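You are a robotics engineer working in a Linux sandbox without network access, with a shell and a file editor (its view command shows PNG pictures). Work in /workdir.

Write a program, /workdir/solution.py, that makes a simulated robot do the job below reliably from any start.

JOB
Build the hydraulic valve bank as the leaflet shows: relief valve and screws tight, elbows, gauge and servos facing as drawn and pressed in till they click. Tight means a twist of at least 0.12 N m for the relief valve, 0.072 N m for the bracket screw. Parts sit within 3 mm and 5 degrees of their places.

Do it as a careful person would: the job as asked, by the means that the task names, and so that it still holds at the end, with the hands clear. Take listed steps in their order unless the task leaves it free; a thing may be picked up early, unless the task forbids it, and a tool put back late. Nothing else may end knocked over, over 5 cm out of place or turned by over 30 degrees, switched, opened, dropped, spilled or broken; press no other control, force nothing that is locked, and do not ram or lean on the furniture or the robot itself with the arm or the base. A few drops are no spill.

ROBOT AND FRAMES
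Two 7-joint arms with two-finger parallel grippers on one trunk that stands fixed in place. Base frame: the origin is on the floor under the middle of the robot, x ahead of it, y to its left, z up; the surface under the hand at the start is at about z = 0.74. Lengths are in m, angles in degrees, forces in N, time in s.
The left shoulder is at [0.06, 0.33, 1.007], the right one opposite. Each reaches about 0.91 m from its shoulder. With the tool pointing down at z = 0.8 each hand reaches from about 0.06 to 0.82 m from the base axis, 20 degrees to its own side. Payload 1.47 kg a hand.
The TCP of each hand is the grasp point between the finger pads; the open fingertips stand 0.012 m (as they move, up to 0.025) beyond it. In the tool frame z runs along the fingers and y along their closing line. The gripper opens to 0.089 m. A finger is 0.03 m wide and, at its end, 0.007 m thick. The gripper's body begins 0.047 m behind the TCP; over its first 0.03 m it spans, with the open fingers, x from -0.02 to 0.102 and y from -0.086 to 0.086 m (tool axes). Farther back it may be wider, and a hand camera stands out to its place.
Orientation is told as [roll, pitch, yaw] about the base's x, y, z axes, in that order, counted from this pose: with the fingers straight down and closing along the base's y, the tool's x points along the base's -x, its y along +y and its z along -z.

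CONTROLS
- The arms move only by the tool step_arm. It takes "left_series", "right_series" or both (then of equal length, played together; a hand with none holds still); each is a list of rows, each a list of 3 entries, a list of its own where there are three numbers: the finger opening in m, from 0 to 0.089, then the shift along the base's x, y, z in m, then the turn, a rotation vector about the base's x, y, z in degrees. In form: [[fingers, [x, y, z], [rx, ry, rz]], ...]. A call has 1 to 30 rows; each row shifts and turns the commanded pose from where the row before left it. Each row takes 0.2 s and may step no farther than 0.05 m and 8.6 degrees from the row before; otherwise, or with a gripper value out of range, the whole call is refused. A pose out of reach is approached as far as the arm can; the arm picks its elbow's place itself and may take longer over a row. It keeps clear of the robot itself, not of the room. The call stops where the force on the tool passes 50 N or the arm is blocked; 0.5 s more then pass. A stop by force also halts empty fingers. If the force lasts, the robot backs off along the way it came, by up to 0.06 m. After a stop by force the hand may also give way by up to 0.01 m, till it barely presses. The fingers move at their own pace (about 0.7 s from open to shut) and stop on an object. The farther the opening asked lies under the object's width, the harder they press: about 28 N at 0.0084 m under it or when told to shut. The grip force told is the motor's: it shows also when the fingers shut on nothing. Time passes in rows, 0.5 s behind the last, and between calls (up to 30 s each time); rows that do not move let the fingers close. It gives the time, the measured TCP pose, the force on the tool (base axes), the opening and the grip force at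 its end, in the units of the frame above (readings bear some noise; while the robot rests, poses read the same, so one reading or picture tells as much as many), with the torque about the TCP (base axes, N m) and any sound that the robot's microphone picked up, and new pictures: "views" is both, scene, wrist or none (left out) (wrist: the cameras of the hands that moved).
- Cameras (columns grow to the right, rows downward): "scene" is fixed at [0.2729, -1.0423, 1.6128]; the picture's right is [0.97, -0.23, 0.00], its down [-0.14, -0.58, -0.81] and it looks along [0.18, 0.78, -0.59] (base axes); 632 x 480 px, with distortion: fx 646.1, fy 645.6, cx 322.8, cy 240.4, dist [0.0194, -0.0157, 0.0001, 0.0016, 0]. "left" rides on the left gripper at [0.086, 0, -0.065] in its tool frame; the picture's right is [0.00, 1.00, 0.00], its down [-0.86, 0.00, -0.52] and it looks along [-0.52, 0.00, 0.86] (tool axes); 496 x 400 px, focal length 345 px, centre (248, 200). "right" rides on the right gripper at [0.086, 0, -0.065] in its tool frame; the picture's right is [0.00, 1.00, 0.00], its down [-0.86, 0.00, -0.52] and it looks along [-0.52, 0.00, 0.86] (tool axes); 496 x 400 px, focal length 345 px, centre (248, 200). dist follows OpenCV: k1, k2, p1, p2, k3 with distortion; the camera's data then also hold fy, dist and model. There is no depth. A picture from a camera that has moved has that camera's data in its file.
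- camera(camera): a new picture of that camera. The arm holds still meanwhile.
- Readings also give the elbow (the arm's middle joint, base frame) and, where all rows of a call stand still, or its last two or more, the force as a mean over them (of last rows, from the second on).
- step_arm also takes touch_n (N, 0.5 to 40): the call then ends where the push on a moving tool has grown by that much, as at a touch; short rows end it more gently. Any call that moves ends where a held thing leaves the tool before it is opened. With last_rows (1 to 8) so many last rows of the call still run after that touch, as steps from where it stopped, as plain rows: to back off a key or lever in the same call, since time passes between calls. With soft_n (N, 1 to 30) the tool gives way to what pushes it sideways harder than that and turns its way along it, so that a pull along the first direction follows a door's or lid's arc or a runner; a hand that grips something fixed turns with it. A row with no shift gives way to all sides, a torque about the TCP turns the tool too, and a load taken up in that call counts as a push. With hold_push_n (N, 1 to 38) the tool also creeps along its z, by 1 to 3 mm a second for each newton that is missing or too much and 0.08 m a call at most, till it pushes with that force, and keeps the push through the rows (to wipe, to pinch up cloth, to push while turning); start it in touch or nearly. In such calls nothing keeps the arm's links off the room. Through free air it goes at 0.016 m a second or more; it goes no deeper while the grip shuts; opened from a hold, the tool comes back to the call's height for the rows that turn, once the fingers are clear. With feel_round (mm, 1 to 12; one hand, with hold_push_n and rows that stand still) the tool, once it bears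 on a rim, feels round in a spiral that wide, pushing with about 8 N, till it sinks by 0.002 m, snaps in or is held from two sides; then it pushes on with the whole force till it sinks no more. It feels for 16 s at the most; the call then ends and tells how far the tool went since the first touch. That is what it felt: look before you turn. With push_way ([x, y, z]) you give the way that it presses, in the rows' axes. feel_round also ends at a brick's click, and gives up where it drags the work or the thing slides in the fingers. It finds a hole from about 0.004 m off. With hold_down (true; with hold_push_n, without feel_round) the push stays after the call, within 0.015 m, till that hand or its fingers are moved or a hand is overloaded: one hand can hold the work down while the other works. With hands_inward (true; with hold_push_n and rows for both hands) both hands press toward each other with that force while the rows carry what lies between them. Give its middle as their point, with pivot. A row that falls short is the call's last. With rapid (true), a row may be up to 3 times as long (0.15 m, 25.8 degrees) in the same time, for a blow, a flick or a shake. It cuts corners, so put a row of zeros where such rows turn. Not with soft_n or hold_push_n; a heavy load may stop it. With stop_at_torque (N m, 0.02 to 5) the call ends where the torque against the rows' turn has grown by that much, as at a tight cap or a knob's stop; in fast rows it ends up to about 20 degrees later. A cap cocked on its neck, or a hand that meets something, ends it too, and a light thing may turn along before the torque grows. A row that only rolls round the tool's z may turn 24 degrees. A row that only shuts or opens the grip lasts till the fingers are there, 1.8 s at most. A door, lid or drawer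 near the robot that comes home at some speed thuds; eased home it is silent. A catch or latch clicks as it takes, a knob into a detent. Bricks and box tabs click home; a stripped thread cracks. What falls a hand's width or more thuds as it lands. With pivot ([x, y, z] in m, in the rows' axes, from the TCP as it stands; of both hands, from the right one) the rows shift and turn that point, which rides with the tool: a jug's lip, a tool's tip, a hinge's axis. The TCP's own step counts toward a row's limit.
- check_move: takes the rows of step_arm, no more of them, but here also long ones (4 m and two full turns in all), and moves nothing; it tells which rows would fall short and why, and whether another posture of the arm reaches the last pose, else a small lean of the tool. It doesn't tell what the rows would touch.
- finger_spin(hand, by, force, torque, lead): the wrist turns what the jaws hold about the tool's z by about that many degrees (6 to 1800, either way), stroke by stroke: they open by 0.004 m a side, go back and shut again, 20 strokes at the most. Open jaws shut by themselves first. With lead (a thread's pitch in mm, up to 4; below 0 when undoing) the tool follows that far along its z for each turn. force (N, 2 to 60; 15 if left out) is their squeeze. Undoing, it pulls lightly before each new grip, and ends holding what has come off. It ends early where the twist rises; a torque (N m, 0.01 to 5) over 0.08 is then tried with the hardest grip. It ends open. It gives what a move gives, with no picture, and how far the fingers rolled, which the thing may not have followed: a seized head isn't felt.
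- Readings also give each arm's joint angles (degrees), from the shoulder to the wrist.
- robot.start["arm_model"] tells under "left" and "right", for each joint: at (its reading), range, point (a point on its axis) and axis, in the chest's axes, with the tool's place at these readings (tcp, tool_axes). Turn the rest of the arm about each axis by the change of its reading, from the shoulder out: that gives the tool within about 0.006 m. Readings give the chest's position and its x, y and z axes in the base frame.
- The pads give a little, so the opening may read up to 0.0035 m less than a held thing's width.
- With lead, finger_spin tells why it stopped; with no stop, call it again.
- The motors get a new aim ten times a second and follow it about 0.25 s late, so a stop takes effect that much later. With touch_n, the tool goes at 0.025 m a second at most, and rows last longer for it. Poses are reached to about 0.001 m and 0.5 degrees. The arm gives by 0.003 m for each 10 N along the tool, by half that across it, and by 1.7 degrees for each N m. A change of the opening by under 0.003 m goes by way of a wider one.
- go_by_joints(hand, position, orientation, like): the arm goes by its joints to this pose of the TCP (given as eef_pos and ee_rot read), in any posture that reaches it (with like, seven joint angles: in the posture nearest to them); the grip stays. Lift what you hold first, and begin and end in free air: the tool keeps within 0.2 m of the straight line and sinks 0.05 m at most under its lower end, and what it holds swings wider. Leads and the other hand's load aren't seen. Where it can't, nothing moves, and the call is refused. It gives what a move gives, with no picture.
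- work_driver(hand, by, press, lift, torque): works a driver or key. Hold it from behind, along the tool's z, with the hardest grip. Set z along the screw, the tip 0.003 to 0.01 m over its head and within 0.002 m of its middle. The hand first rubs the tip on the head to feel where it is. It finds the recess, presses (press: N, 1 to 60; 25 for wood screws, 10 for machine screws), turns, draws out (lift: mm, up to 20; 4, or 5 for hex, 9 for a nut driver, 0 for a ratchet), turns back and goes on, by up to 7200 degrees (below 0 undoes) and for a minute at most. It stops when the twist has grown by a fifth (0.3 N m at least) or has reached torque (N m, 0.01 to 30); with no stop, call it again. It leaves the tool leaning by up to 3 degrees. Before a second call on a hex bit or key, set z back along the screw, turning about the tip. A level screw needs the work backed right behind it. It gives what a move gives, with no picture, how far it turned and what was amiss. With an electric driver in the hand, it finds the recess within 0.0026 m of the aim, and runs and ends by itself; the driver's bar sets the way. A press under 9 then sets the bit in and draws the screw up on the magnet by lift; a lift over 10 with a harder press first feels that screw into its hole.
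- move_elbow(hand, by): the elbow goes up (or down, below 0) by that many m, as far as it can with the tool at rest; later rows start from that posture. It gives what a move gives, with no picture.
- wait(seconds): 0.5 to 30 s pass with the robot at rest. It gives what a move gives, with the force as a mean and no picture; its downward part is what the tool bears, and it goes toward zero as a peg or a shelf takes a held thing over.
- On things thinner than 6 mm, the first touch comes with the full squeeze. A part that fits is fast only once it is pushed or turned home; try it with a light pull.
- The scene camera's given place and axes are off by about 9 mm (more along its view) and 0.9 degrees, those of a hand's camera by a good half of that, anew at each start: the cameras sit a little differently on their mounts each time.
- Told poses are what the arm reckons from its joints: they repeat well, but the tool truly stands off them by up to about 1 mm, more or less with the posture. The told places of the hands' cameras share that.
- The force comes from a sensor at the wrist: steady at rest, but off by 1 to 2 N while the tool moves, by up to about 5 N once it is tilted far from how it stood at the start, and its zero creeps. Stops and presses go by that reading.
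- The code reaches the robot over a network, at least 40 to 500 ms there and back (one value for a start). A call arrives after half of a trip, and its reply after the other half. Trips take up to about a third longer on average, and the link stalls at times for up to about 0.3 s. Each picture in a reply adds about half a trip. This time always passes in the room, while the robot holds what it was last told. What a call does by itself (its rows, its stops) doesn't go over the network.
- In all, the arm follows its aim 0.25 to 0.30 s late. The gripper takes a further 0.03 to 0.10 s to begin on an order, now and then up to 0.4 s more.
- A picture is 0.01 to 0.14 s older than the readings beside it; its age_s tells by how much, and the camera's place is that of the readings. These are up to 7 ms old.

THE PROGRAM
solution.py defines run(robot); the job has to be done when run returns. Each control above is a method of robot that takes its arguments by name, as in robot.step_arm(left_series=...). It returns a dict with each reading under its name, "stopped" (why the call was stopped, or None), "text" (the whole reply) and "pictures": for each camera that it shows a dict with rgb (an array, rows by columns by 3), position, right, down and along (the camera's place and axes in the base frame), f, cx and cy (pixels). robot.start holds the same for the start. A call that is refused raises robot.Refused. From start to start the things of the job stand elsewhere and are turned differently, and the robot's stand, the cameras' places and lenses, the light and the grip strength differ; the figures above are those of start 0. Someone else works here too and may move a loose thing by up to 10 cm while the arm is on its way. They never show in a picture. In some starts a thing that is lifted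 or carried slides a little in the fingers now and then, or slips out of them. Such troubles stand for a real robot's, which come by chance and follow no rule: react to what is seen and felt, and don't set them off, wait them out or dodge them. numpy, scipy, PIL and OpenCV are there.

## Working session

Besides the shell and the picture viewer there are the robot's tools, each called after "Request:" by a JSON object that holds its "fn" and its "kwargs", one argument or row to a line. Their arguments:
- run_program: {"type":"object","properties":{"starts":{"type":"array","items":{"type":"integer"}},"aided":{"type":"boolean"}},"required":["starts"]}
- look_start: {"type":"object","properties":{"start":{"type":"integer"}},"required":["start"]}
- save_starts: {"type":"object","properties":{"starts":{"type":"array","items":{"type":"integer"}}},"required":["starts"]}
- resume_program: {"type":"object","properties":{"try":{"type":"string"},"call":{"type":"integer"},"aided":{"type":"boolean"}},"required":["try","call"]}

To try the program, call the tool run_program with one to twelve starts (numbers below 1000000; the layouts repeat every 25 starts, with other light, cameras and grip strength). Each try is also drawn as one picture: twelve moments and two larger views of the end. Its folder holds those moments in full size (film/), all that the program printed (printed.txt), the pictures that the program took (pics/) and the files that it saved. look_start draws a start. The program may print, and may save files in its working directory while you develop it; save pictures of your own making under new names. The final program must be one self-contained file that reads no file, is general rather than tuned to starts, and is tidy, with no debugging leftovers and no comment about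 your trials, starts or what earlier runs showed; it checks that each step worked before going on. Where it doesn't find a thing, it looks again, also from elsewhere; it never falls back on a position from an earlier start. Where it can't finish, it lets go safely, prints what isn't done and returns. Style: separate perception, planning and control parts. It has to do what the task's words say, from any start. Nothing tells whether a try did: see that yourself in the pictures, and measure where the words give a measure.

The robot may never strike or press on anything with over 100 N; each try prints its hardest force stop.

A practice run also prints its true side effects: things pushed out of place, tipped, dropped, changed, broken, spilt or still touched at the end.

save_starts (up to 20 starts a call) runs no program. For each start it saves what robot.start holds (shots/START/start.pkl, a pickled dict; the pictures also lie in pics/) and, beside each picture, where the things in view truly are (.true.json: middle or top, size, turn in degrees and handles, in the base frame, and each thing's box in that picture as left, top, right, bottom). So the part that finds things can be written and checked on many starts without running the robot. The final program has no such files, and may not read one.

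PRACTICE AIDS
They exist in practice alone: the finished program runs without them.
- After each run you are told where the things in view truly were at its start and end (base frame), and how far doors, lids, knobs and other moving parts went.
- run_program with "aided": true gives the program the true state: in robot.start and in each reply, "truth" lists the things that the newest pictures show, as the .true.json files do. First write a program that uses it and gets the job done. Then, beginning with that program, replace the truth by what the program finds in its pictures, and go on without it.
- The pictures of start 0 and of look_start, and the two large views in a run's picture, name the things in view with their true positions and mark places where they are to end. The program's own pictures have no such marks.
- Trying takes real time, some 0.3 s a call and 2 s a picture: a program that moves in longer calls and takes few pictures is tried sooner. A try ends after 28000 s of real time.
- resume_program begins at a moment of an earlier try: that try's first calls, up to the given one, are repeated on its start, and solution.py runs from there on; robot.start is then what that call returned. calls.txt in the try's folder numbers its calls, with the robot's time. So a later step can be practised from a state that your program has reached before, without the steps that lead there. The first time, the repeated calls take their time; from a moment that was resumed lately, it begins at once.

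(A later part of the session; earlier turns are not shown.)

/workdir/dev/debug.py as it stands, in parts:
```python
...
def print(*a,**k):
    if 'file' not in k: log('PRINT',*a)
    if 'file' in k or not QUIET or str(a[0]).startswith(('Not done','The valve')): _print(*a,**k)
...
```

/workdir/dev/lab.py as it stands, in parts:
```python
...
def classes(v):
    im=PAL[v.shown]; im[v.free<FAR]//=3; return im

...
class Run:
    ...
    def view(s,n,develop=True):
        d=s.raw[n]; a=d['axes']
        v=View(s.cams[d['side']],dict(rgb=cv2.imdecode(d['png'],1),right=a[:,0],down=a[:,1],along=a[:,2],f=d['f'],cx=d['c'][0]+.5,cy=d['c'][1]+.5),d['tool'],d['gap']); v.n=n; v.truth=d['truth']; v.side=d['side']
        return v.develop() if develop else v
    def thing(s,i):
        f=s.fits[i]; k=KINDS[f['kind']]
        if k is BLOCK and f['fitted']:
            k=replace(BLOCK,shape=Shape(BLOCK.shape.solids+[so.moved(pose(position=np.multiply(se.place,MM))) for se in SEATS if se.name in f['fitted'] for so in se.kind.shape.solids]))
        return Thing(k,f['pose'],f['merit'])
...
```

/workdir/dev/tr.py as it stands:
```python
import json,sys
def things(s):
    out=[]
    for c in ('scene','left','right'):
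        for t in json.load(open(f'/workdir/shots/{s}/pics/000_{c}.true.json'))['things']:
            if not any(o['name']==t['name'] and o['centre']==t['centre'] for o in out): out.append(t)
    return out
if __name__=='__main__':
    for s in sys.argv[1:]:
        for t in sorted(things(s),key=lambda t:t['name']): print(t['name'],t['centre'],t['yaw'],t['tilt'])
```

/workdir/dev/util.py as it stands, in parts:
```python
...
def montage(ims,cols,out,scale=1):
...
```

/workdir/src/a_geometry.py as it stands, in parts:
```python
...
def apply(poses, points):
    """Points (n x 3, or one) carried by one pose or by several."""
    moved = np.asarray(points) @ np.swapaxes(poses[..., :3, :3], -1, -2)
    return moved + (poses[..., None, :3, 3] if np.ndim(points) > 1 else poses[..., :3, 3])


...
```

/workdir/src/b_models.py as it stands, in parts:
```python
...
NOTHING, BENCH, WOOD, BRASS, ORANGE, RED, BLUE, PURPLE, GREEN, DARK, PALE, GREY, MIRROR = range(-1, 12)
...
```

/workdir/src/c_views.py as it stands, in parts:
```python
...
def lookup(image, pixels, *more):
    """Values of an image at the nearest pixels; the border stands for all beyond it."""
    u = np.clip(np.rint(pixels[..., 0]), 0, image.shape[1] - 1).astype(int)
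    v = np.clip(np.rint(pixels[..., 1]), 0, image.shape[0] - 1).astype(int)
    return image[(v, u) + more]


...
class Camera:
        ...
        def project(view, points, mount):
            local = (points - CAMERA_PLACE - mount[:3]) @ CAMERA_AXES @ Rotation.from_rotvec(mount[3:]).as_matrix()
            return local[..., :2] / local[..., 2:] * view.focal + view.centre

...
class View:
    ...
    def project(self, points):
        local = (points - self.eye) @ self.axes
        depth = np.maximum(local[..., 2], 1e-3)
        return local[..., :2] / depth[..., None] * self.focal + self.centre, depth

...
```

```bash
cd /workdir && cat dev/debug.py dev/build.py dev/lab.py dev/show.py; ls dev runs | head -80
```

```text
# ---------------------------------------------------------------- debug hooks
import pickle, time, traceback, sys
np.set_printoptions(precision=1,suppress=True,linewidth=200)
LOG=open('log.txt','w'); T0=[0.0]; DEPTH=[0]; TRUTH={}; NCALL=[0]; VIEWS=[]; FITS=[]; JOB=[None]; R0=time.time()
NAMES={'valve block':'valve block','servo plate':'servo plate','servo':'valve servo','red elbow':'red elbow','blue elbow':'blue elbow','gauge':'pressure gauge','relief valve':'relief valve','spool':'valve spool','coupling':'shaft coupling','bracket screw':'bracket screw'}
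def log(*a):
    print(f"{T0[0]:6.1f} #{NCALL[0]:<4}"+' '*DEPTH[0],*a,file=LOG); LOG.flush()
_print=print
def print(*a,**k):
    if 'file' not in k: log('PRINT',*a)
    if 'file' in k or not QUIET or str(a[0]).startswith(('Not done','The valve')): _print(*a,**k)
class Spy:
    def __init__(s,robot): s.r=robot; s.start=robot.start; s.Refused=robot.Refused
    def __getattr__(s,name):
        def call(**k):
            try: r=getattr(s.r,name)(**k)
            except s.Refused as e: log('REFUSED',name,str(e)[:200]); raise
            NCALL[0]+=1; T0[0]=r.get('time_s',T0[0])
            if r.get('truth') and name=='camera': TRUTH['now']=r['truth']
            side=k.get('hand') or ('left' if 'left_series' in k else 'right')
            extra=[l[:110] for l in r.get('text','').split('\n') if l and not l.startswith(('left','right','chest','time_s','truth'))]
            if name!='camera' and (VERBOSE or extra or any(o in k for o in ('touch_n','torque','hold_push_n'))):
                opts={a:b for a,b in k.items() if a not in ('left_series','right_series','hand','position','orientation','like')}
                log(' .',name[:4],opts or '',np.array(r[side+'_eef_pos'])*1000,'f',np.array(r[side+'_force']),f"tz{r[side+'_wrist_torque'][2]} gap{r[side+'_finger_gap']*1000:.1f} g{r[side+'_gripper_force']} j7 {r[side+'_joint angles'][6]}",'|'.join(extra).replace('the force on the tool changed by as much as was asked','TOUCH'))
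            return r
        return call
def err(t,where=None):
    where=t.pose if where is None else where
    c=apply(where,t.kind.shape.middle)
    tr=[x for x in TRUTH.get('now',[]) if x['name']==NAMES.get(t.kind.name)]
    s=f"{t.kind.name} m{t.merit:.2f} {where[:3,3]*1000} yaw{heading(where[:3,0]):.1f} up{np.round(where[2,:3]*100).astype(int)}"
    if tr and t.kind.name!='valve block':
        x=min(tr,key=lambda x:norm(c-x['centre'])); s+=f" e{(c-x['centre'])*1000} tyaw{x['yaw']} tilt{x['tilt']}"
    elif tr:
        x=tr[0]; s+=f" e{(apply(where,np.array([0,28.5,0])*MM)-x['centre'])[:2]*1000} tyaw{x['yaw']}"
    return s
def show(v):
    if isinstance(v,Thing): return err(v)
    if isinstance(v,Seat): return v.name
    if isinstance(v,Kind): return v.name
    if isinstance(v,Stance): return f"{v.side} {v.tool[:3,3]*1000} tilt{angle_between(v.tool[:3,2],-Z):.0f} q{np.round(v.joints).astype(int)}"
    if isinstance(v,Hold): return f"hold w{v.width*1000:.0f} slant{angle_between(v.tool[:3,2],-Z):.0f} {inverse(v.tool)[:3,3]*1000}"+' ROUGH'*v.rough
    if isinstance(v,View): return f"v{v.n}"
    if isinstance(v,(list,tuple)): return '('+', '.join(show(x) for x in v)+')'
    if isinstance(v,(float,np.floating)): return f"{v:.4g}"
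    if isinstance(v,np.ndarray) and v.shape==(4,4): return f"{v[:3,3]*1000} up{np.round(v[2,:3]*100).astype(int)}"
    return str(v)[:60]
def trace(cls,name,before=True,after=False):
    f=getattr(cls,name)
    def g(self,*a,**k):
        if before: log(name,*[show(x) for x in a])
        DEPTH[0]+=1; t=time.time()
        try: r=f(self,*a,**k)
        finally: DEPTH[0]-=1
        if after: log('=',name,show(r),f"[{time.time()-t:.0f}s]" if time.time()-t>3 else '')
        return r
    setattr(cls,name,g)
for n in 'survey examine look_for pick lay_down insert check fasten fill park'.split(): trace(Job,n)
trace(Job,'travel'); trace(Job,'find_placed',False,True); trace(Workbench,'search',False,True)
for n in 'grasp seating laying last_grip'.split(): trace(Planner,n,False,True)
_picture=Arm.picture
def picture(self):
    v=_picture(self); v.n=NCALL[0]
    VIEWS.append(dict(n=v.n,side=self.side,tool=v.tool,gap=v.gap,axes=v.told_axes,f=v.focal,c=v.centre,truth=TRUTH.get('now'),png=cv2.imencode('.png',v.rgb.astype(np.uint8))[1]))
    return v
Arm.picture=picture
def note_fit(tag,thing,views,where=None):
    FITS.append(dict(tag=tag,kind=thing.kind.name,pose=thing.pose if where is None else where,merit=thing.merit,views=[v.n for v in views],fitted=[s.name for s in JOB[0].bench.fitted]))
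    log('~',tag,len(FITS)-1,show(views[:4]),err(thing,where))
_follow=follow
def follow(thing,views,*a,**k):
    r=_follow(thing,views,*a,**k); note_fit('follow',r,views); 
    d=inverse(thing.pose)@r.pose; log('     moved',(r.pose-thing.pose)[:3,3]*1000,np.degrees(rotvec(r.pose[:3,:3]@thing.pose[:3,:3].T))) if thing.kind.name!='valve block' else 0
    return r
_seated=find_seated
def find_seated(kind,where,views):
    r=_seated(kind,where,views); note_fit('seated',r,views); log('     off',(inverse(where)@r.pose)[:3,3]*1000); return r
_fit_at=fit_at
def fit_at(kind,spot,views,floors):
    r=_fit_at(kind,spot,views,floors)
    if r.merit>0.3: note_fit('fit',r,views)
    return r
_init=Job.__init__
def init(self,robot): _init(self,robot); JOB[0]=self
Job.__init__=init
_run=run
def run(robot):
    try: _run(Spy(robot))
    except Exception: log(traceback.format_exc()); _print(traceback.format_exc()[-600:])
    finally:
        j=JOB[0]; log('END real',time.time()-R0,'cpu',time.process_time())
        pickle.dump(dict(views=VIEWS,fits=FITS,cams={s:(a.camera.mount,a.camera.bench) for s,a in j.arms.items()},outline=j.bench.outline,furniture=j.bench.furniture),open('log.pkl','wb'))
QUIET=True; VERBOSE=False
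import glob,sys,re
src='\n'.join(open(f).read().rstrip('\n')+'\n' if i==0 else open(f).read().rstrip('\n')+'\n' for i,f in enumerate(sorted(glob.glob('/workdir/src/[a-z]_*.py'))))
src=re.sub(r'\n+(# =+\n# \w)',r'\n\n\n\1',src)
if sys.argv[1:]==['final']: src=''.join(l for l in src.splitlines(True) if '#DBG' not in l)
else: src+=open('/workdir/dev/debug.py').read()+'\n'+'\n'.join(open(a).read() if a.endswith('.py') else a for a in sys.argv[1:])+'\n'
compile(src,'solution.py','exec'); open('/workdir/solution.py','w').write(src); print(len(src.splitlines()),'lines')
import pickle,glob,time,sys,json,os
sys.path.insert(0,'/workdir/dev')
from util import montage
from tr import things as true_things
for f in sorted(glob.glob('/workdir/src/[a-z]_*.py')): exec(compile(open(f).read(),f,'exec'))
np.set_printoptions(precision=2,suppress=True,linewidth=170)
STARTS=[0,4,8,11,12,13,14,15,16,17,19,20,23,24]
def rawlog(s):
    L=pickle.load(open(glob.glob(f'/workdir/runs/02[12]_start{s}/log.pkl')[0],'rb'))
    for l in L: l['pic']['rgb']=cv2.imdecode(l['pic']['rgb'],1)
    return L
def load7():
    L=pickle.load(open('/workdir/runs/007_start7/log.pkl','rb')); cams={h:Camera() for h in ('left','right')}
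    V=[View(cams[l['hand']],l['pic'],pose(l['R'],l['p']),l['gap']) for l in L]
    cams['left'].calibrate(V[:4]); cams['right'].calibrate(V[33:37])
    return cams,V
def draw(view,items,zoom=1,crop=None,img=None):
    im=(view.rgb if img is None else img).astype(np.uint8)
    o=np.zeros(2)
    if crop is not None:
        c,r=crop; u=view.project(np.asarray(c))[0]; o=np.round(u-r); im=cv2.warpAffine(im,np.float32([[1,0,-o[0]],[0,1,-o[1]]]),(2*r,2*r))
    im=cv2.resize(im,None,fx=zoom,fy=zoom,interpolation=cv2.INTER_CUBIC)
    for sh,w in items:
        p=view.edge_offsets(sh,w,0)[0]
        for u in (view.project(p)[0]-o+0.5)*zoom-0.5: cv2.circle(im,tuple(np.round(u*8).astype(int).tolist()),6,(0,255,255),-1,cv2.LINE_AA,3)
    return im
PAL=np.array([(200,180,130),(120,60,20),(255,220,0),(255,120,0),(255,0,0),(0,60,255),(170,0,220),(0,170,0),(20,20,20),(0,220,220),(128,128,128)],np.uint8)
def classes(v):
    im=PAL[v.shown]; im[v.free<FAR]//=3; return im

def survey(s):
    """calibrated cameras and (undeveloped) survey views, plus truth"""
    L=rawlog(s); cams={h:Camera() for h in ('left','right')}; V={h:[] for h in cams}; T=[]
    for h in cams:
        ls=[l for l in L if l['hand']==h]
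        vs=[View(cams[h],l['pic'],l['tcp'],l['gap']) for l in ls]
        cams[h].calibrate(vs[:3])
        V[h]=[v for v,l in zip(vs,ls) if l['tag']=='survey']
        cams[h].learn_bench(V[h])
    for l in L:
        for t in l['truth'] or []:
            if not any(o['name']==t['name'] and np.allclose(o['centre'],t['centre'],atol=0.003) for o in T): T.append(t)
    return cams,V,T

KINDS={k.name:k for k in PARTS+(BLOCK,STAND)}
class Run:
    def __init__(s,name):
        s.dir=glob.glob(f'/workdir/runs/{name}')[0]; s.D=pickle.load(open(s.dir+'/log.pkl','rb')); s.cams={}
        for h,(m,b) in s.D['cams'].items(): c=Camera(); c.mount,c.bench=m,b; s.cams[h]=c
        s.raw={v['n']:v for v in s.D['views']}; s.fits=s.D['fits']
    def view(s,n,develop=True):
        d=s.raw[n]; a=d['axes']
        v=View(s.cams[d['side']],dict(rgb=cv2.imdecode(d['png'],1),right=a[:,0],down=a[:,1],along=a[:,2],f=d['f'],cx=d['c'][0]+.5,cy=d['c'][1]+.5),d['tool'],d['gap']); v.n=n; v.truth=d['truth']; v.side=d['side']
        return v.develop() if develop else v
    def thing(s,i):
        f=s.fits[i]; k=KINDS[f['kind']]
        if k is BLOCK and f['fitted']:
            k=replace(BLOCK,shape=Shape(BLOCK.shape.solids+[so.moved(pose(position=np.multiply(se.place,MM))) for se in SEATS if se.name in f['fitted'] for so in se.kind.shape.solids]))
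        return Thing(k,f['pose'],f['merit'])
    def show(s,i,cls=True,size=240,k=0):
        t=s.thing(i); v=s.view(s.fits[i]['views'][k]); r=int(min(250,max(30,1.7*t.kind.shape.radius*v.focal/v.project(t.middle)[1])))
        out=[draw(v,[(t.kind.shape,t.pose)],zoom=size/2/r,crop=(t.middle,r))]
        if cls: out.append(draw(v,[],zoom=size/2/r,crop=(t.middle,r),img=classes(v)))
        out=[cv2.resize(o,(size,size)) for o in out]
        cv2.putText(out[0],f"{i} {t.merit:.2f}",(2,14),0,.5,(255,255,255),2); cv2.putText(out[0],f"{i} {t.merit:.2f}",(2,14),0,.5,(0,0,0),1)
        return out
exec(open('dev/lab.py').read())
ims=[]; cls=True; size=240; cols=6
for a in sys.argv[1:]:
    if a=='-n': cls=False
    elif a.startswith('-s'): size=int(a[2:]); cols=1440//size
    elif '_' in a: R=Run(a.replace('_','_start'))
    elif a[0]=='v': ims.append(cv2.resize(R.view(int(a[1:]),False).rgb.astype(np.uint8),(size,size)))
    else: ims+=R.show(int(a),cls,size)
montage(ims,cols,'tmp/a.png')
dev:
ba.py
base.py
build.py
debug.py
dims.py
dims2.py
elb.py
fcal.py
findtest.py
ft.sh
lab.py
labels.py
meas.py
nohold.py
palfit.py
plantest.py
show.py
tr.py
util.py

runs:
002_start1
004_start0
005_start1
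006_start1
006_start3
006_start7
007_start7
008_start7
009_start7
010_start7
011_start7
012_start7
013_start7
014_start7
015_start7
016_start7
017_start7
018_start7
019_start7
020_start0
020_start12
021_start0
021_start12
022_start11
022_start13
022_start14
022_start15
022_start16
022_start17
022_start19
022_start20
022_start23
022_start24
022_start4
022_start8
023_start0
023_start7
023_start8
```

```bash
cd /workdir && cut -c1-220 runs/023_start7/log.txt | grep -v "~ fit" | sed -n 25,110p
```

```text
  80.9 #55    travel left [ 369.6  594.  1049.9] tilt31 q[-38 -37  -3 148  -3  38   2] 0.082
  83.8 #57   fill relief valve
  83.8 #57    pick relief valve m0.85 [ 420.  -305.1  748. ] yaw-0.6 up[  0   0 100] e[ 1.  -1.1  0. ] tyaw-90.0 tilt0 relief valve
  83.8 #57     = grasp (left [ 420.  -302.1  779.7] tilt10 q[ 54  60   8  60  -2  52 -31], hold w22 slant10 [-2.5 -0.  31.7]) 
  83.8 #57     travel left [ 420.1 -294.2  854. ] tilt10 q[ 54  52   9  61  -2  59 -31] 0.0224
 112.2 #61     ~ follow 21 (v61) relief valve m0.86 [ 416.3 -306.7  748.1] yaw0.8 up[  0   0 100] e[-2.7 -2.8  0.1] tyaw-90.0 tilt0
 112.2 #61          moved [-3.7 -1.7  0.1] [0.  0.  1.4]
 116.5 #62      . step {'touch_n': 6} [ 416.6 -302.1  795.6] f [0.3 0.  0.5] tz0.0 gap29.6 g0.1 j7 -28.9 
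 118.9 #63      . step {'touch_n': 4} [ 416.8 -304.6  780.2] f [0.2 0.2 0.2] tz0.0 gap29.6 g0.0 j7 -28.9 
 120.1 #64      . step {'touch_n': 4} [ 417.1 -303.4  779.4] f [0.3 0.5 0.3] tz-0.01 gap29.6 g0.2 j7 -29.3 
 124.2 #67     ~ follow 22 (v67) relief valve m0.90 [ 416.1 -305.6  790.2] yaw0.4 up[  1  -5 100] e[-0.9 -1.3 -0.8] tyaw-90.0 tilt1
 124.2 #67          moved [-0.1  0.7 -1.5] [-2.8 -0.1 -0. ]
 124.2 #67    = seating (-75, 0.0033) 
 124.2 #67    insert relief valve -75 0.0033
 124.2 #67     travel left [534.9  17.8 836.4] tilt7 q[ 32  31   3  96  -8  58 140] 0.0224
 129.6 #69     ~ follow 23 (v69) relief valve m0.91 [534.9  18.8 802.8] yaw-169.8 up[  0  -1 100] e[-0.1 -1.3 -1.2] tyaw99.0 tilt3
 129.6 #69          moved [-0.1 -0.4 -0. ] [ 0.7 -0.  -0. ]
 129.6 #69     ~ follow 24 (v69) valve block m0.94 [535.8  38.2 760.4] yaw-94.9 up[  0   1 100] e[-0.8 -1.2] tyaw-95.0
 133.2 #70      . step {'touch_n': 4} [534.4  16.1 814.2] f [0.5 0.3 0.4] tz0.0 gap22.8 g28.2 j7 139.9 
 133.2 #71     ~ follow 25 (v71) relief valve m0.91 [534.3  16.6 781.2] yaw-170.0 up[  0  -2 100] e[-0.7 -0.5 -0.8] tyaw99.0 tilt4
 133.2 #71          moved [ 0.   0.1 -0.1] [ 0.9  0.2 -0. ]
 133.2 #71     ~ follow 26 (v71) valve block m0.96 [535.6  38.1 761. ] yaw-95.0 up[  0   1 100] e[-1.  -1.4] tyaw-95.0
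 135.4 #72      . step {'touch_n': 4} [533.8  17.3 806.3] f [0.5 0.4 0.4] tz0.01 gap22.8 g28.1 j7 139.1 
 135.4 #73     ~ follow 27 (v73) relief valve m0.91 [533.8  16.9 773.1] yaw-170.0 up[  0   1 100] e[-0.2  0.  -1.9] tyaw99.0 tilt5
 135.4 #73          moved [ 0.  -0.  -0.2] [-0.4 -0.  -0. ]
 135.4 #73     ~ follow 28 (v73) valve block m0.96 [536.   38.7 760.3] yaw-95.0 up[  0   0 100] e[-0.6 -0.8] tyaw-95.0
 137.4 #74      . step {'touch_n': 4} [533.9  17.9 804.1] f [0.5 0.1 0.1] tz0.01 gap22.8 g28.6 j7 139.4 
 139.7 #75      . step {'touch_n': 3} [533.9  18.5 796.9] f [0.2 0.4 0.4] tz0.01 gap22.8 g28.0 j7 139.5 stopped in row 6 (left hand): TOUCH; the commanded pose now li
 143.0 #77    check relief valve
 143.0 #78      ~ follow 29 (v78) valve block m0.96 [535.6  39.4 761.1] yaw-95.1 up[  0   0 100] e[-1.  -1.1] tyaw-95.0
 143.0 #78      ~ seated 30 (v78) relief valve m0.94 [533.9  18.8 764.4] yaw-93.3 up[  1   1 100] e[-0.2 -0.1 -0.6] tyaw99.0 tilt0
 143.0 #78           off [-0.3  0.1  3.4]
 143.0 #78     = find_placed -1.816 
 143.0 #78     fasten relief valve -1.816
 143.0 #78      = last_grip (left [533.9  18.8 797.4] tilt0 q[ 29  31   5 105  -4  45   2], hold w22 slant0 [ 0.  0. 33.]) 
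 143.0 #78      travel left [533.9  18.8 842.4] tilt0 q[ 29  26   5 103  -3  51   2] 0.0224
 147.8 #80       ~ follow 31 (v80) valve block m0.95 [535.5  38.7 760.3] yaw-95.2 up[  0   0 100] e[-1.1 -1.9] tyaw-95.0
 147.8 #80       ~ seated 32 (v80) relief valve m0.91 [533.9  17.9 763.6] yaw-91.2 up[  0  -2 100] e[-0.  -1.1 -1.4] tyaw99.0 tilt0
 147.8 #80            off [-0.1  0.3  3.3]
 147.8 #80      = find_placed -4.042 
 151.0 #81       . step {'touch_n': 6} [534.2  18.5 813. ] f [0.3 0.1 0.2] tz0.0 gap29.6 g0.1 j7 3.0 
 153.6 #82       . step {'touch_n': 4} [534.6  17.2 796.6] f [0.1 0.2 0.2] tz0.0 gap29.6 g0.0 j7 3.3 
 154.7 #83       . step {'touch_n': 4} [533.5  17.7 796.7] f [0.5 0.3 0.2] tz0.0 gap29.6 g0.0 j7 3.3 
 205.7 #85       . fing {'by': 900, 'force': 15, 'torque': 0.14, 'lead': 1.0} [534.2  18.6 794.6] f [ 0.4  0.2 -0.3] tz0.01 gap34.4 g0.1 j7 -158.4 fingers rolled: 900.0|strokes: 6
 229.3 #86       . fing {'by': 900, 'force': 15, 'torque': 0.14, 'lead': 1.0} [533.7  18.8 794.3] f [ 0.4  0.4 -0.3] tz0.01 gap34.4 g0.0 j7 -99.1 fingers rolled: 140.0|strokes: 3|stopped: the twist at the wrist rose to t
 232.4 #88    check relief valve
 232.4 #89      ~ follow 33 (v89) valve block m0.93 [535.   39.  760.4] yaw-96.2 up[  0   0 100] e[-0.7 -1.1] tyaw-96.0
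 232.4 #89      ~ seated 34 (v89) relief valve m0.95 [532.6  18.  760.2] yaw-92.9 up[ -1   1 100] e[-0.5 -2.  -0.8] tyaw101.0 tilt0
 232.4 #89           off [ 0.1 -0.1 -0.2]
 232.4 #89     = find_placed -3.277 
 232.4 #89   fill spool 1
 232.4 #89    pick spool m0.87 [690.1 161.7 756. ] yaw-8.0 up[  0   0 100] e[ 1.1 -2.3  0.1] tyaw96.0 tilt0 spool 1
 232.4 #89     = grasp (left [685.3 168.1 780.5] tilt0 q[ 14  47   1  80  -1  53 142], hold w15 slant0 [-8.   0.  24.5]) 
 232.4 #89     travel left [685.2 168.1 855.5] tilt0 q[ 14  41   1  77   0  62 142] 0.0146
 243.4 #92     ~ follow 35 (v92) spool m0.92 [689.1 163.1 755.9] yaw-7.5 up[  0   0 100] e[ 0.1 -0.9  0. ] tyaw96.0 tilt0
 243.4 #92          moved [-1.   1.4 -0. ] [ 0.1 -0.2  0.5]
 247.4 #93      . step {'touch_n': 6} [684.3 169.2 797.2] f [0.3 0.3 0. ] tz0.01 gap21.6 g0.2 j7 141.8 
 250.1 #94      . step {'touch_n': 4} [684.1 169.4 779.6] f [ 0.5  0.  -0.1] tz0.0 gap21.6 g0.0 j7 142.3 
 251.3 #95      . step {'touch_n': 4} [684.3 169.6 780. ] f [ 0.1  0.1 -0.2] tz0.01 gap21.6 g0.1 j7 141.6 
 254.6 #98     ~ follow 36 (v98) spool m0.80 [688.9 162.5 800.4] yaw-7.5 up[  2  -2 100] e[-0.1 -1.5 -1.5] tyaw95.0 tilt0
 254.6 #98          moved [-0.1 -0.3 -1.2] [-1.3 -0.5 -0. ]
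 254.6 #98    = seating (-135, 0.001429) 
 254.6 #98    insert spool 1 -135 0.001429
 254.6 #98     travel left [575.7  63.2 836.7] tilt1 q[ 24  29   4 100  -1  51 -69] 0.0146
 263.1 #102    ~ follow 37 (v102) spool m0.85 [575.2  70.5 811.2] yaw128.6 up[ -1   0 100] e[-1.8 -0.5 -1.7] tyaw-128.0 tilt2
 263.1 #102         moved [-0.3 -0.  -0.5] [-0.3  0.1  0. ]
 263.1 #102    ~ follow 38 (v102) valve block m0.93 [533.9  38.7 760.8] yaw-96.3 up[  0  -1 100] e[-1.7 -1.4] tyaw-96.0
 266.1 #103     . step {'touch_n': 4} [575.8  63.4 814.7] f [ 0.1  0.5 -0.3] tz0.01 gap14.8 g27.7 j7 -67.7 
 266.1 #104    ~ follow 39 (v104) spool m0.87 [576.7  71.1 788.8] yaw128.7 up[ -1   0 100] e[-0.3  0.1 -2.1] tyaw-128.0 tilt1
 266.1 #104         moved [ 0.1  0.1 -0. ] [-0.4 -0.  -0. ]
 266.1 #104    ~ follow 40 (v104) valve block m0.93 [535.2  39.2 760.7] yaw-96.3 up[  0  -1 100] e[-0.4 -0.9] tyaw-96.0
 268.1 #105     . step {'touch_n': 4} [576.3  62.7 806.5] f [ 0.6  0.3 -0.4] tz0.01 gap14.8 g28.3 j7 -67.6 
 268.1 #106    ~ follow 41 (v106) spool m0.87 [577.   70.5 780.5] yaw128.7 up[ -1   1 100] e[ 0.  -0.5 -2.4] tyaw-128.0 tilt1
 268.1 #106         moved [ 0.   0.  -0.1] [-0.4  0.   0. ]
 268.1 #106    ~ follow 42 (v106) valve block m0.93 [535.   39.  760.5] yaw-96.3 up[  0   0 100] e[-0.7 -1.2] tyaw-96.0
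 270.1 #107     . step {'touch_n': 4} [576.1  62.4 804.4] f [ 0.3  0.2 -0.4] tz0.01 gap14.8 g28.5 j7 -66.8 
 272.0 #108     . step {'touch_n': 3} [576.4  62.7 801.3] f [ 0.2  0.5 -0.1] tz0.0 gap14.8 g28.1 j7 -66.8 stopped in row 5 (left hand): TOUCH; the commanded pose now li
 275.5 #109     . step {'hold_push_n': 8, 'feel_round': 4, 'push_way': [0, 0, -1]} [575.8  63.4 787.2] f [0.5 0.7 0.5] tz0.0 gap14.8 g27.9 j7 -66.2 the left tool went since the first touch: [-0.0009, 0.0009, -0.0139]|sto
 278.6 #111   check spool 1
 278.6 #112     ~ follow 43 (v112) valve block m0.93 [535.   39.1 760.8] yaw-96.2 up[  0   0 100] e[-0.7 -1. ] tyaw-96.0
 278.6 #112     ~ seated 44 (v112) spool m0.60 [576.8  70.9 760.7] yaw-96.2 up[  0  -1 100] e[-0.2 -1.1 -0.2] tyaw-130.0 tilt0
 278.6 #112          off [-0.1  0.1 -0.3]
 278.6 #112    = find_placed 0.001317 
 278.6 #112  fill spool 2
 278.6 #112   pick spool m0.86 [436.5 -98.3 755.9] yaw0.8 up[  0   0 100] e[ 0.5 -0.3 -0. ] tyaw9.0 tilt0 spool 2
 278.6 #112    = grasp (left [436.5 -98.2 781.3] tilt0 q[ 44  33   5 104  -4  43 142], hold w15 slant0 [-0.   0.  25.5]) 
```

View /workdir/start0/pics/000_scene.png

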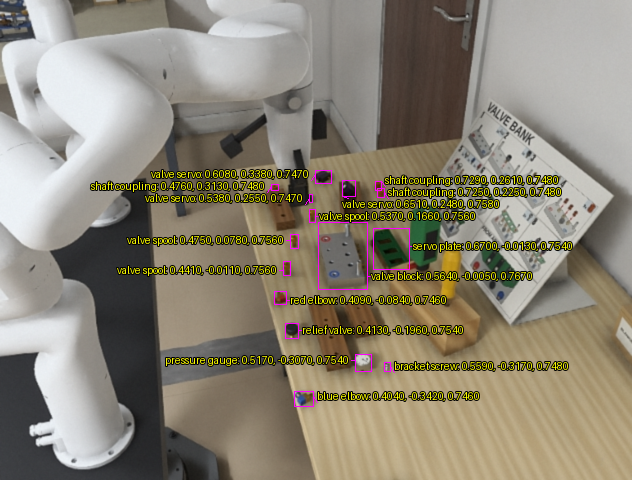

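```bash
cd /workdir && cut -c1-200 runs/023_start8/log.txt | grep -v "~ fit" | sed -n 26,75p
```

```text
  68.1 #57   fill relief valve
  68.1 #57    pick relief valve m0.90 [ 438.  -405.6  748. ] yaw-0.7 up[  0   0 100] e[ 2.  -0.6  0. ] tyaw143.0 tilt0 relief valve
  68.1 #57     = grasp (right [ 438.  -405.6  780. ] tilt0 q[-11   6   0 147   0  28 -26], hold w22 slant0 [ 0.  0. 32.]) [5s]
  68.1 #57     travel right [ 438.  -405.6  855. ] tilt0 q[-11  -6   0 144   0  42 -26] 0.0224
  68.1 #57      park
  68.1 #57       travel left [ 369.6  594.  1049.9] tilt31 q[-38 -37  -3 148  -3  38   2] 0.06
  97.9 #62     ~ follow 20 (v62) relief valve m0.90 [ 437.3 -405.1  748.1] yaw2.4 up[  0   0 100] e[ 1.3 -0.1  0.1] tyaw143.0 tilt0
  97.9 #62          moved [-0.7  0.6  0.1] [0.  0.  3.2]
 101.4 #63      . step {'touch_n': 6} [ 437.9 -405.3  796.8] f [0.2 0.  0. ] tz0.0 gap29.6 g0.1 j7 -28.5 
 104.0 #64      . step {'touch_n': 4} [ 436.3 -405.5  779. ] f [-0.1  0.3 -0.5] tz0.0 gap29.6 g0.1 j7 -28.5 
 104.8 #65      . step {'touch_n': 4} [ 437.4 -404.8  780. ] f [0.5 0.3 0.4] tz-0.01 gap29.6 g0.1 j7 -28.4 
 107.6 #68     ~ follow 21 (v68) relief valve m0.82 [ 435.8 -405.6  792.7] yaw2.3 up[ -4   0 100] e[-0.   0.4 -0.3] tyaw143.0 tilt0
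 107.6 #68          moved [-1.3 -0.6 -0.7] [-0.7  2.2 -0. ]
 107.6 #68    = seating (-60, 0.0033) 
 107.6 #68    insert relief valve -60 0.0033
 107.6 #68     travel right [575.5  -7.6 837.2] tilt2 q[32 33  0 94  0 51 -2] 0.0224
 114.5 #72     ~ follow 22 (v72) relief valve m0.62 [573.8  -5.8 804.3] yaw19.0 up[ -1   0 100] e[-0.1  0.2 -1.7] tyaw160.0 tilt2
 114.5 #72          moved [-0.7 -0.6 -0.8] [-0.4  0.5 -0. ]
 114.5 #72     ~ follow 23 (v72) valve block m0.93 [570.2 -27.6 760.6] yaw79.2 up[  0  -1 100] e[ 0.2 -0.2] tyaw79.0
 116.9 #73      . step {'touch_n': 4} [574.9  -6.  813.2] f [0.1 0.2 0.1] tz0.0 gap22.8 g24.8 j7 -1.2 
 116.9 #74     ~ follow 24 (v74) relief valve m0.40 [574.3  -6.8 779. ] yaw19.1 up[  3   0 100] e[ 0.2  0.2 -2. ] tyaw160.0 tilt3
 116.9 #74          moved [-0.2 -0.  -0.7] [ 0.9 -1.3  0. ]
 116.9 #74     ~ follow 25 (v74) valve block m0.97 [570.1 -27.4 760.6] yaw79.2 up[  0  -1 100] e[ 0.1 -0. ] tyaw79.0
 118.6 #75      . step {'touch_n': 4} [575.3  -6.3 808. ] f [0.2 0.2 0.4] tz-0.01 gap22.8 g24.6 j7 -1.6 
 118.6 #76     ~ follow 26 (v76) relief valve m0.37 [573.4  -7.7 773.6] yaw19.1 up[ -2   0 100] e[-0.5 -0.7 -2.4] tyaw160.0 tilt1
 118.6 #76          moved [-0.3 -0.3 -0.2] [-0.5  0.7  0. ]
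 118.6 #76     ~ follow 27 (v76) valve block m0.95 [570.  -28.  760.4] yaw79.2 up[  0  -1 100] e[-0.  -0.7] tyaw79.0
 120.1 #77      . step {'touch_n': 4} [575.1  -5.8 804.4] f [-0.1 -0.1 -0.6] tz-0.01 gap22.8 g24.8 j7 -1.9 
 121.7 #78      . step {'touch_n': 3} [575.1  -6.1 800.8] f [ 0.1 -0.4  0.3] tz-0.01 gap22.8 g24.9 j7 -1.9 stopped in row 4 (right hand): TOUCH; the commanded pose now l
 124.2 #80    check relief valve
 124.2 #81      ~ follow 28 (v81) valve block m0.96 [570.2 -27.8 760.1] yaw79.2 up[  0  -1 100] e[ 0.2 -0.5] tyaw79.0
 124.2 #81      ~ seated 29 (v81) relief valve m0.43 [574.4  -6.9 763.7] yaw77.7 up[  0   2 100] e[ 0.5  0.1 -1.3] tyaw159.0 tilt0
 124.2 #81           off [ 0.3 -0.2  3.7]
 124.2 #81     = find_placed 1.55 
 124.2 #81     fasten relief valve 1.55
 124.2 #81      = last_grip (right [574.4  -6.9 796.7] tilt0 q[ 32  38   0  93   0  50 -31], hold w22 slant0 [ 0.  0. 33.]) 
 124.2 #81      travel right [574.4  -6.9 841.7] tilt0 q[ 32  34   0  91   0  55 -31] 0.0224
 126.5 #83       ~ follow 30 (v83) valve block m0.96 [569.9 -27.7 760.6] yaw79.1 up[  0  -1 100] e[-0.1 -0.3] tyaw79.0
 126.5 #83       ~ seated 31 (v83) relief valve m0.51 [574.   -6.9 764.1] yaw75.7 up[ -2   1 100] e[ 0.   0.2 -0.9] tyaw159.0 tilt0
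 126.5 #83            off [ 0.2 -0.1  3.6]
 126.5 #83      = find_placed 3.429 
 128.9 #84       . step {'touch_n': 6} [573.2  -7.2 813.1] f [0.2 0.1 0. ] tz-0.01 gap29.6 g0.1 j7 -29.1 
 131.4 #85       . step {'touch_n': 4} [574.   -6.4 797.2] f [0.  0.  0.2] tz-0.01 gap29.6 g0.1 j7 -30.0 
 182.7 #87       . fing {'by': 900, 'force': 15, 'torque': 0.14, 'lead': 1.0} [572.6  -7.8 795.1] f [0.3 0.2 0.3] tz-0.01 gap34.3 g0.0 j7 138.2 fingers rolled: 900.0|strokes: 6
 205.1 #88       . fing {'by': 900, 'force': 15, 'torque': 0.14, 'lead': 1.0} [573.   -7.9 794.2] f [0.3 0.2 0.6] tz-0.01 gap34.3 g0.0 j7 86.7 fingers rolled: 161.0|strokes: 3|stopped: the twist at th
 207.7 #90    check relief valve
 207.7 #91      ~ follow 32 (v91) valve block m0.94 [567.1 -29.3 760.8] yaw73.9 up[  0  -1 100] e[-0.3 -0.4] tyaw74.0
 207.7 #91      ~ seated 33 (v91) relief valve m0.38 [573.2  -9.1 760.7] yaw70.6 up[  2   2 100] e[ 0.3 -1.3 -0.3] tyaw158.0 tilt0
 207.7 #91           off [ 0.1 -0.3 -0.1]
 207.7 #91     = find_placed None 
```

```bash
cd /workdir && cat > tmp/c1.py <<'E'
exec(open('dev/lab.py').read())
R=Run('023_start8')
ims=[]
for n in (68,72,76,91):
    v=R.view(n); ims+=[v.rgb.astype(np.uint8),classes(v)]
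    t=[R.thing(i) for i,f in enumerate(R.fits) if f['views'][0]==n and f['kind']=='relief valve'][0]
    u=v.project(apply(t.pose,np.array([[0,0,.02]])))[0]
    print(n,v.camera.bench,lookup(v.rgb,u),lookup(v.colour,u), np.median(v.rgb[v.shown==BENCH],0))
montage(ims,4,'tmp/a.png')
E
python tmp/c1.py
```

```text
68 [172.   150.25 111.94] [[69. 68. 70.]] [[-0.11 -0.28 -0.42]] [177. 156. 121.]
72 [172.   150.25 111.94] [[66. 63. 64.]] [[-0.09 -0.28 -0.42]] [148. 128.  96.]
76 [172.   150.25 111.94] [[76. 76. 73.]] [[-0.12 -0.25  0.07]] [148. 128.  96.]
91 [172.   150.25 111.94] [[63. 61. 61.]] [[-0.09 -0.27 -0.24]] [152. 131.  98.]
```

View /workdir/tmp/a.png

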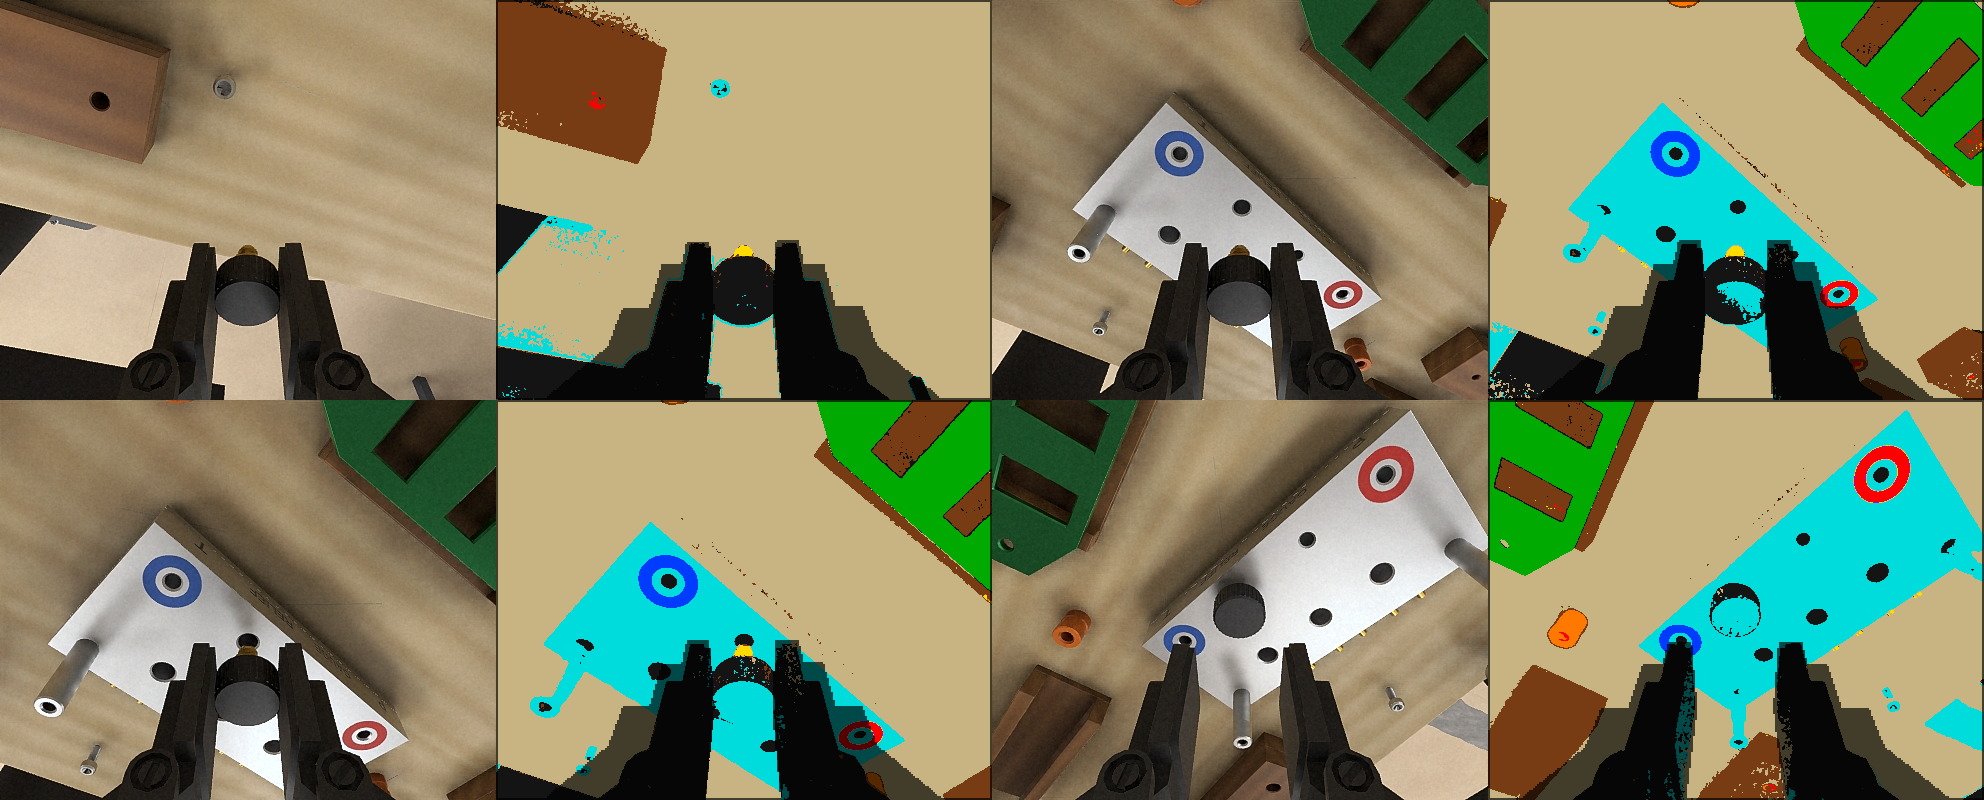

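```bash
cd /workdir && cat dev/ft.sh dev/findtest.py && time bash dev/ft.sh > tmp/ft_before.txt 2>&1; tail -60 tmp/ft_before.txt | cut -c1-200
```

```text
export OMP_NUM_THREADS=1 OPENBLAS_NUM_THREADS=1; python dev/findtest.py 0 4 8 11 12 13 14 > tmp/o1 & python dev/findtest.py 15 16 17 19 20 23 24 > tmp/o2; wait; cat tmp/o1 tmp/o2 | sed 's/(e[0-4],t-\?[0-8])//g; s/0\././g'; python -c "
import cv2,numpy as np
cv2.imwrite('tmp/a.png',np.vstack([cv2.imread('tmp/f0.png'),cv2.imread('tmp/f15.png')]))"
exec(open('dev/lab.py').read())
NAMES={BLOCK:'valve block',PLATE:'servo plate',SERVO:'valve servo',RED_ELBOW:'red elbow',BLUE_ELBOW:'blue elbow',GAUGE:'pressure gauge',RELIEF:'relief valve',SPOOL:'valve spool',COUPLING:'shaft coupling',SCREW:'bracket screw',STAND:'x'}
_fit=fit_at; FITS=[]
def fit_at(*a):
    FITS.append(_fit(*a)); return FITS[-1]
IMS=[]
for s in [int(a) for a in sys.argv[1:]] or STARTS:
    cams,V,T=survey(s); vs=[v.develop() for h in V for v in V[h]]; t0=time.time(); out=[]; FITS.clear()
    W=Workbench(); W.survey(vs); ALL=[t for t in [W.block,W.stand]+W.loose if t]
    for k in (BLOCK,STAND)+PARTS:
        found=[t for t in ALL if t.kind is k]
        tr=[t for t in T if t['name']==NAMES[k]]; txt=[]
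        for f in found:
            e=min([(norm(f.middle[:2]-t['centre'][:2])*1000,angle_between(f.pose[:3,2],Z)-t['tilt']) for t in tr] or [(0,0)])
            txt.append(f"{f.merit:.2f}"+(f"(e{e[0]:.0f},t{e[1]:.0f})" if (e[0]>4.5 or abs(e[1])>8) and k is not SCREW else ''))
            if k is GAUGE:
                d=read_dial(f,vs); txt.append(f"n{wrap(heading(d.pose[:3,0])-tr[0]['yaw']):.0f}" if d else 'nodial')
        wrong=[r.merit for r in FITS if r.kind is k and all(norm(r.middle-f.middle)>max(0.012,k.shape.radius*.8) for f in found)]
        out.append(k.name.split()[-1][:3]+':'+','.join(txt)+('!MISSING' if W.missing(k)>0 or not found else '')+(f"/{max(wrong):.2f}" if wrong and max(wrong)>0.3 else ''))
    print(s,f"{time.time()-t0:.0f}s",' '.join(out))
    pickle.dump(dict(outline=W.outline,furniture=W.furniture,things=[(f.kind.name,f.pose) for f in ALL]),open(f'tmp/found{s}.pkl','wb'))
    h=(W.heights()-TABLE)*1000; im=cv2.applyColorMap(np.uint8(np.clip(np.sqrt(np.maximum(h,0))*15,0,255)),cv2.COLORMAP_TURBO)[...,::-1].copy()
    cv2.polylines(im,[W.outline*2],True,(255,255,255),2); im=im[350:1150,200:1450][::-1,::-1]; IMS.append(cv2.resize(im,None,fx=.32,fy=.32,interpolation=cv2.INTER_AREA))
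montage(IMS,4,f'tmp/f{sys.argv[1] if sys.argv[1:] else 0}.png')
0 12s blo:.93/.43 sta:.57 pla:.65 ser:.82,.78,.73 elb:.75(e6,t0) elb:.68 cou:.85,.84,.81 val:.78 gau:.96,n2 spo:.85,.84,.74 scr:.55,.54
4 18s blo:.94/.48 sta:.60 pla:.65 ser:.80,.78,.78 elb:.70 elb:.50 cou:.85,.74,.74 val:.87 gau:.95,n-12 spo:.81,.81,.80 scr:.74,.68
8 18s blo:.93/.41 sta:.59/.33 pla:.74 ser:.83,.82,.79 elb:.70/.32 elb:.68 cou:.85,.82,.81 val:.90 gau:.92,n1 spo:.91,.89,.86 scr:.65,.61
11 16s blo:.94/.62 sta:.76 pla:.50 ser:.87,.80,.74 elb:.67 elb:.67 cou:.80,.79,.78 val:.85 gau:.99,n-1 spo:.85,.84,.70 scr:.71,.68
12 12s blo:.93/.30 sta:.71 pla:.76 ser:.85,.85,.81 elb:.74 elb:.69 cou:.85,.85,.75 val:.81 gau:.98,n1 spo:.88,.87,.86/.32 scr:.60,.58/.47
13 14s blo:.93/.54 sta:.50 pla:.71 ser:.83,.77,.76 elb:.70 elb:.72(e5,t0) cou:.80,.78,.78 val:.72 gau:.96,n-0 spo:.83,.68,.56 scr:.70,.70
14 17s blo:.93/.63 sta:.67/.32 pla:.61 ser:.83,.82,.82 elb:.74 elb:.70 cou:.83,.82,.78 val:.81 gau:.98,n1 spo:.88,.84,.84 scr:.76,.74
15 16s blo:.95/.52 sta:.60 pla:.44 ser:.83,.82,.81 elb:.71 elb:.63 cou:.83,.79,.79 val:.87 gau:.75,nodial spo:.90,.86,.81 scr:.67,.66
16 15s blo:.93/.39 sta:.78/.39 pla:.80 ser:.85,.82,.79/.32 elb:.62(e7,t-7) elb:.74(e6,t0)/.64 cou:.80,.80,.76 val:.84 gau:.98,n-2 spo:.90,.89,.87 scr:.62,.59
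17 17s blo:.92/.53 sta:.55/.36 pla:.65 ser:.83,.81,.67 elb:.69 elb:.58(e573,t-0) cou:.84,.83,.78 val:.90 gau:.99,n-1 spo:.87,.87,.86 scr:.60,.53
19 16s blo:.93/.45 sta:.75 pla:.49 ser:.83,.82,.79 elb:.73 elb:.70 cou:.81,.79,.77 val:.87 gau:.98,n-0/.32 spo:.84,.82,.82 scr:.76,.60
20 14s blo:.88/.49 sta:.76 pla:.71 ser:.83,.82,.81 elb:.73 elb:.68 cou:.85,.83,.83 val:.83 gau:.99,n-1 spo:.85,.85,.82 scr:.65,.65
23 17s blo:.93/.47 sta:.43 pla:.77 ser:.87,.85,.84/.34 elb:.72 elb:.70 cou:.84,.81,.79/.31 val:.86 gau:.99,n-4 spo:.88,.87,.87 scr:.68,.65/.52
24 17s blo:.93/.45 sta:!MISSING/.42 pla:!MISSING/.34 ser:.81,.80,.79 elb:.68 elb:.55(e7,t-11) cou:.79,.77,.74 val:.81 gau:.93,n2 spo:.85,.82,.80 scr:.69!MISSING
real	2m15.759s
user	4m20.456s
sys	0m3.874s
```

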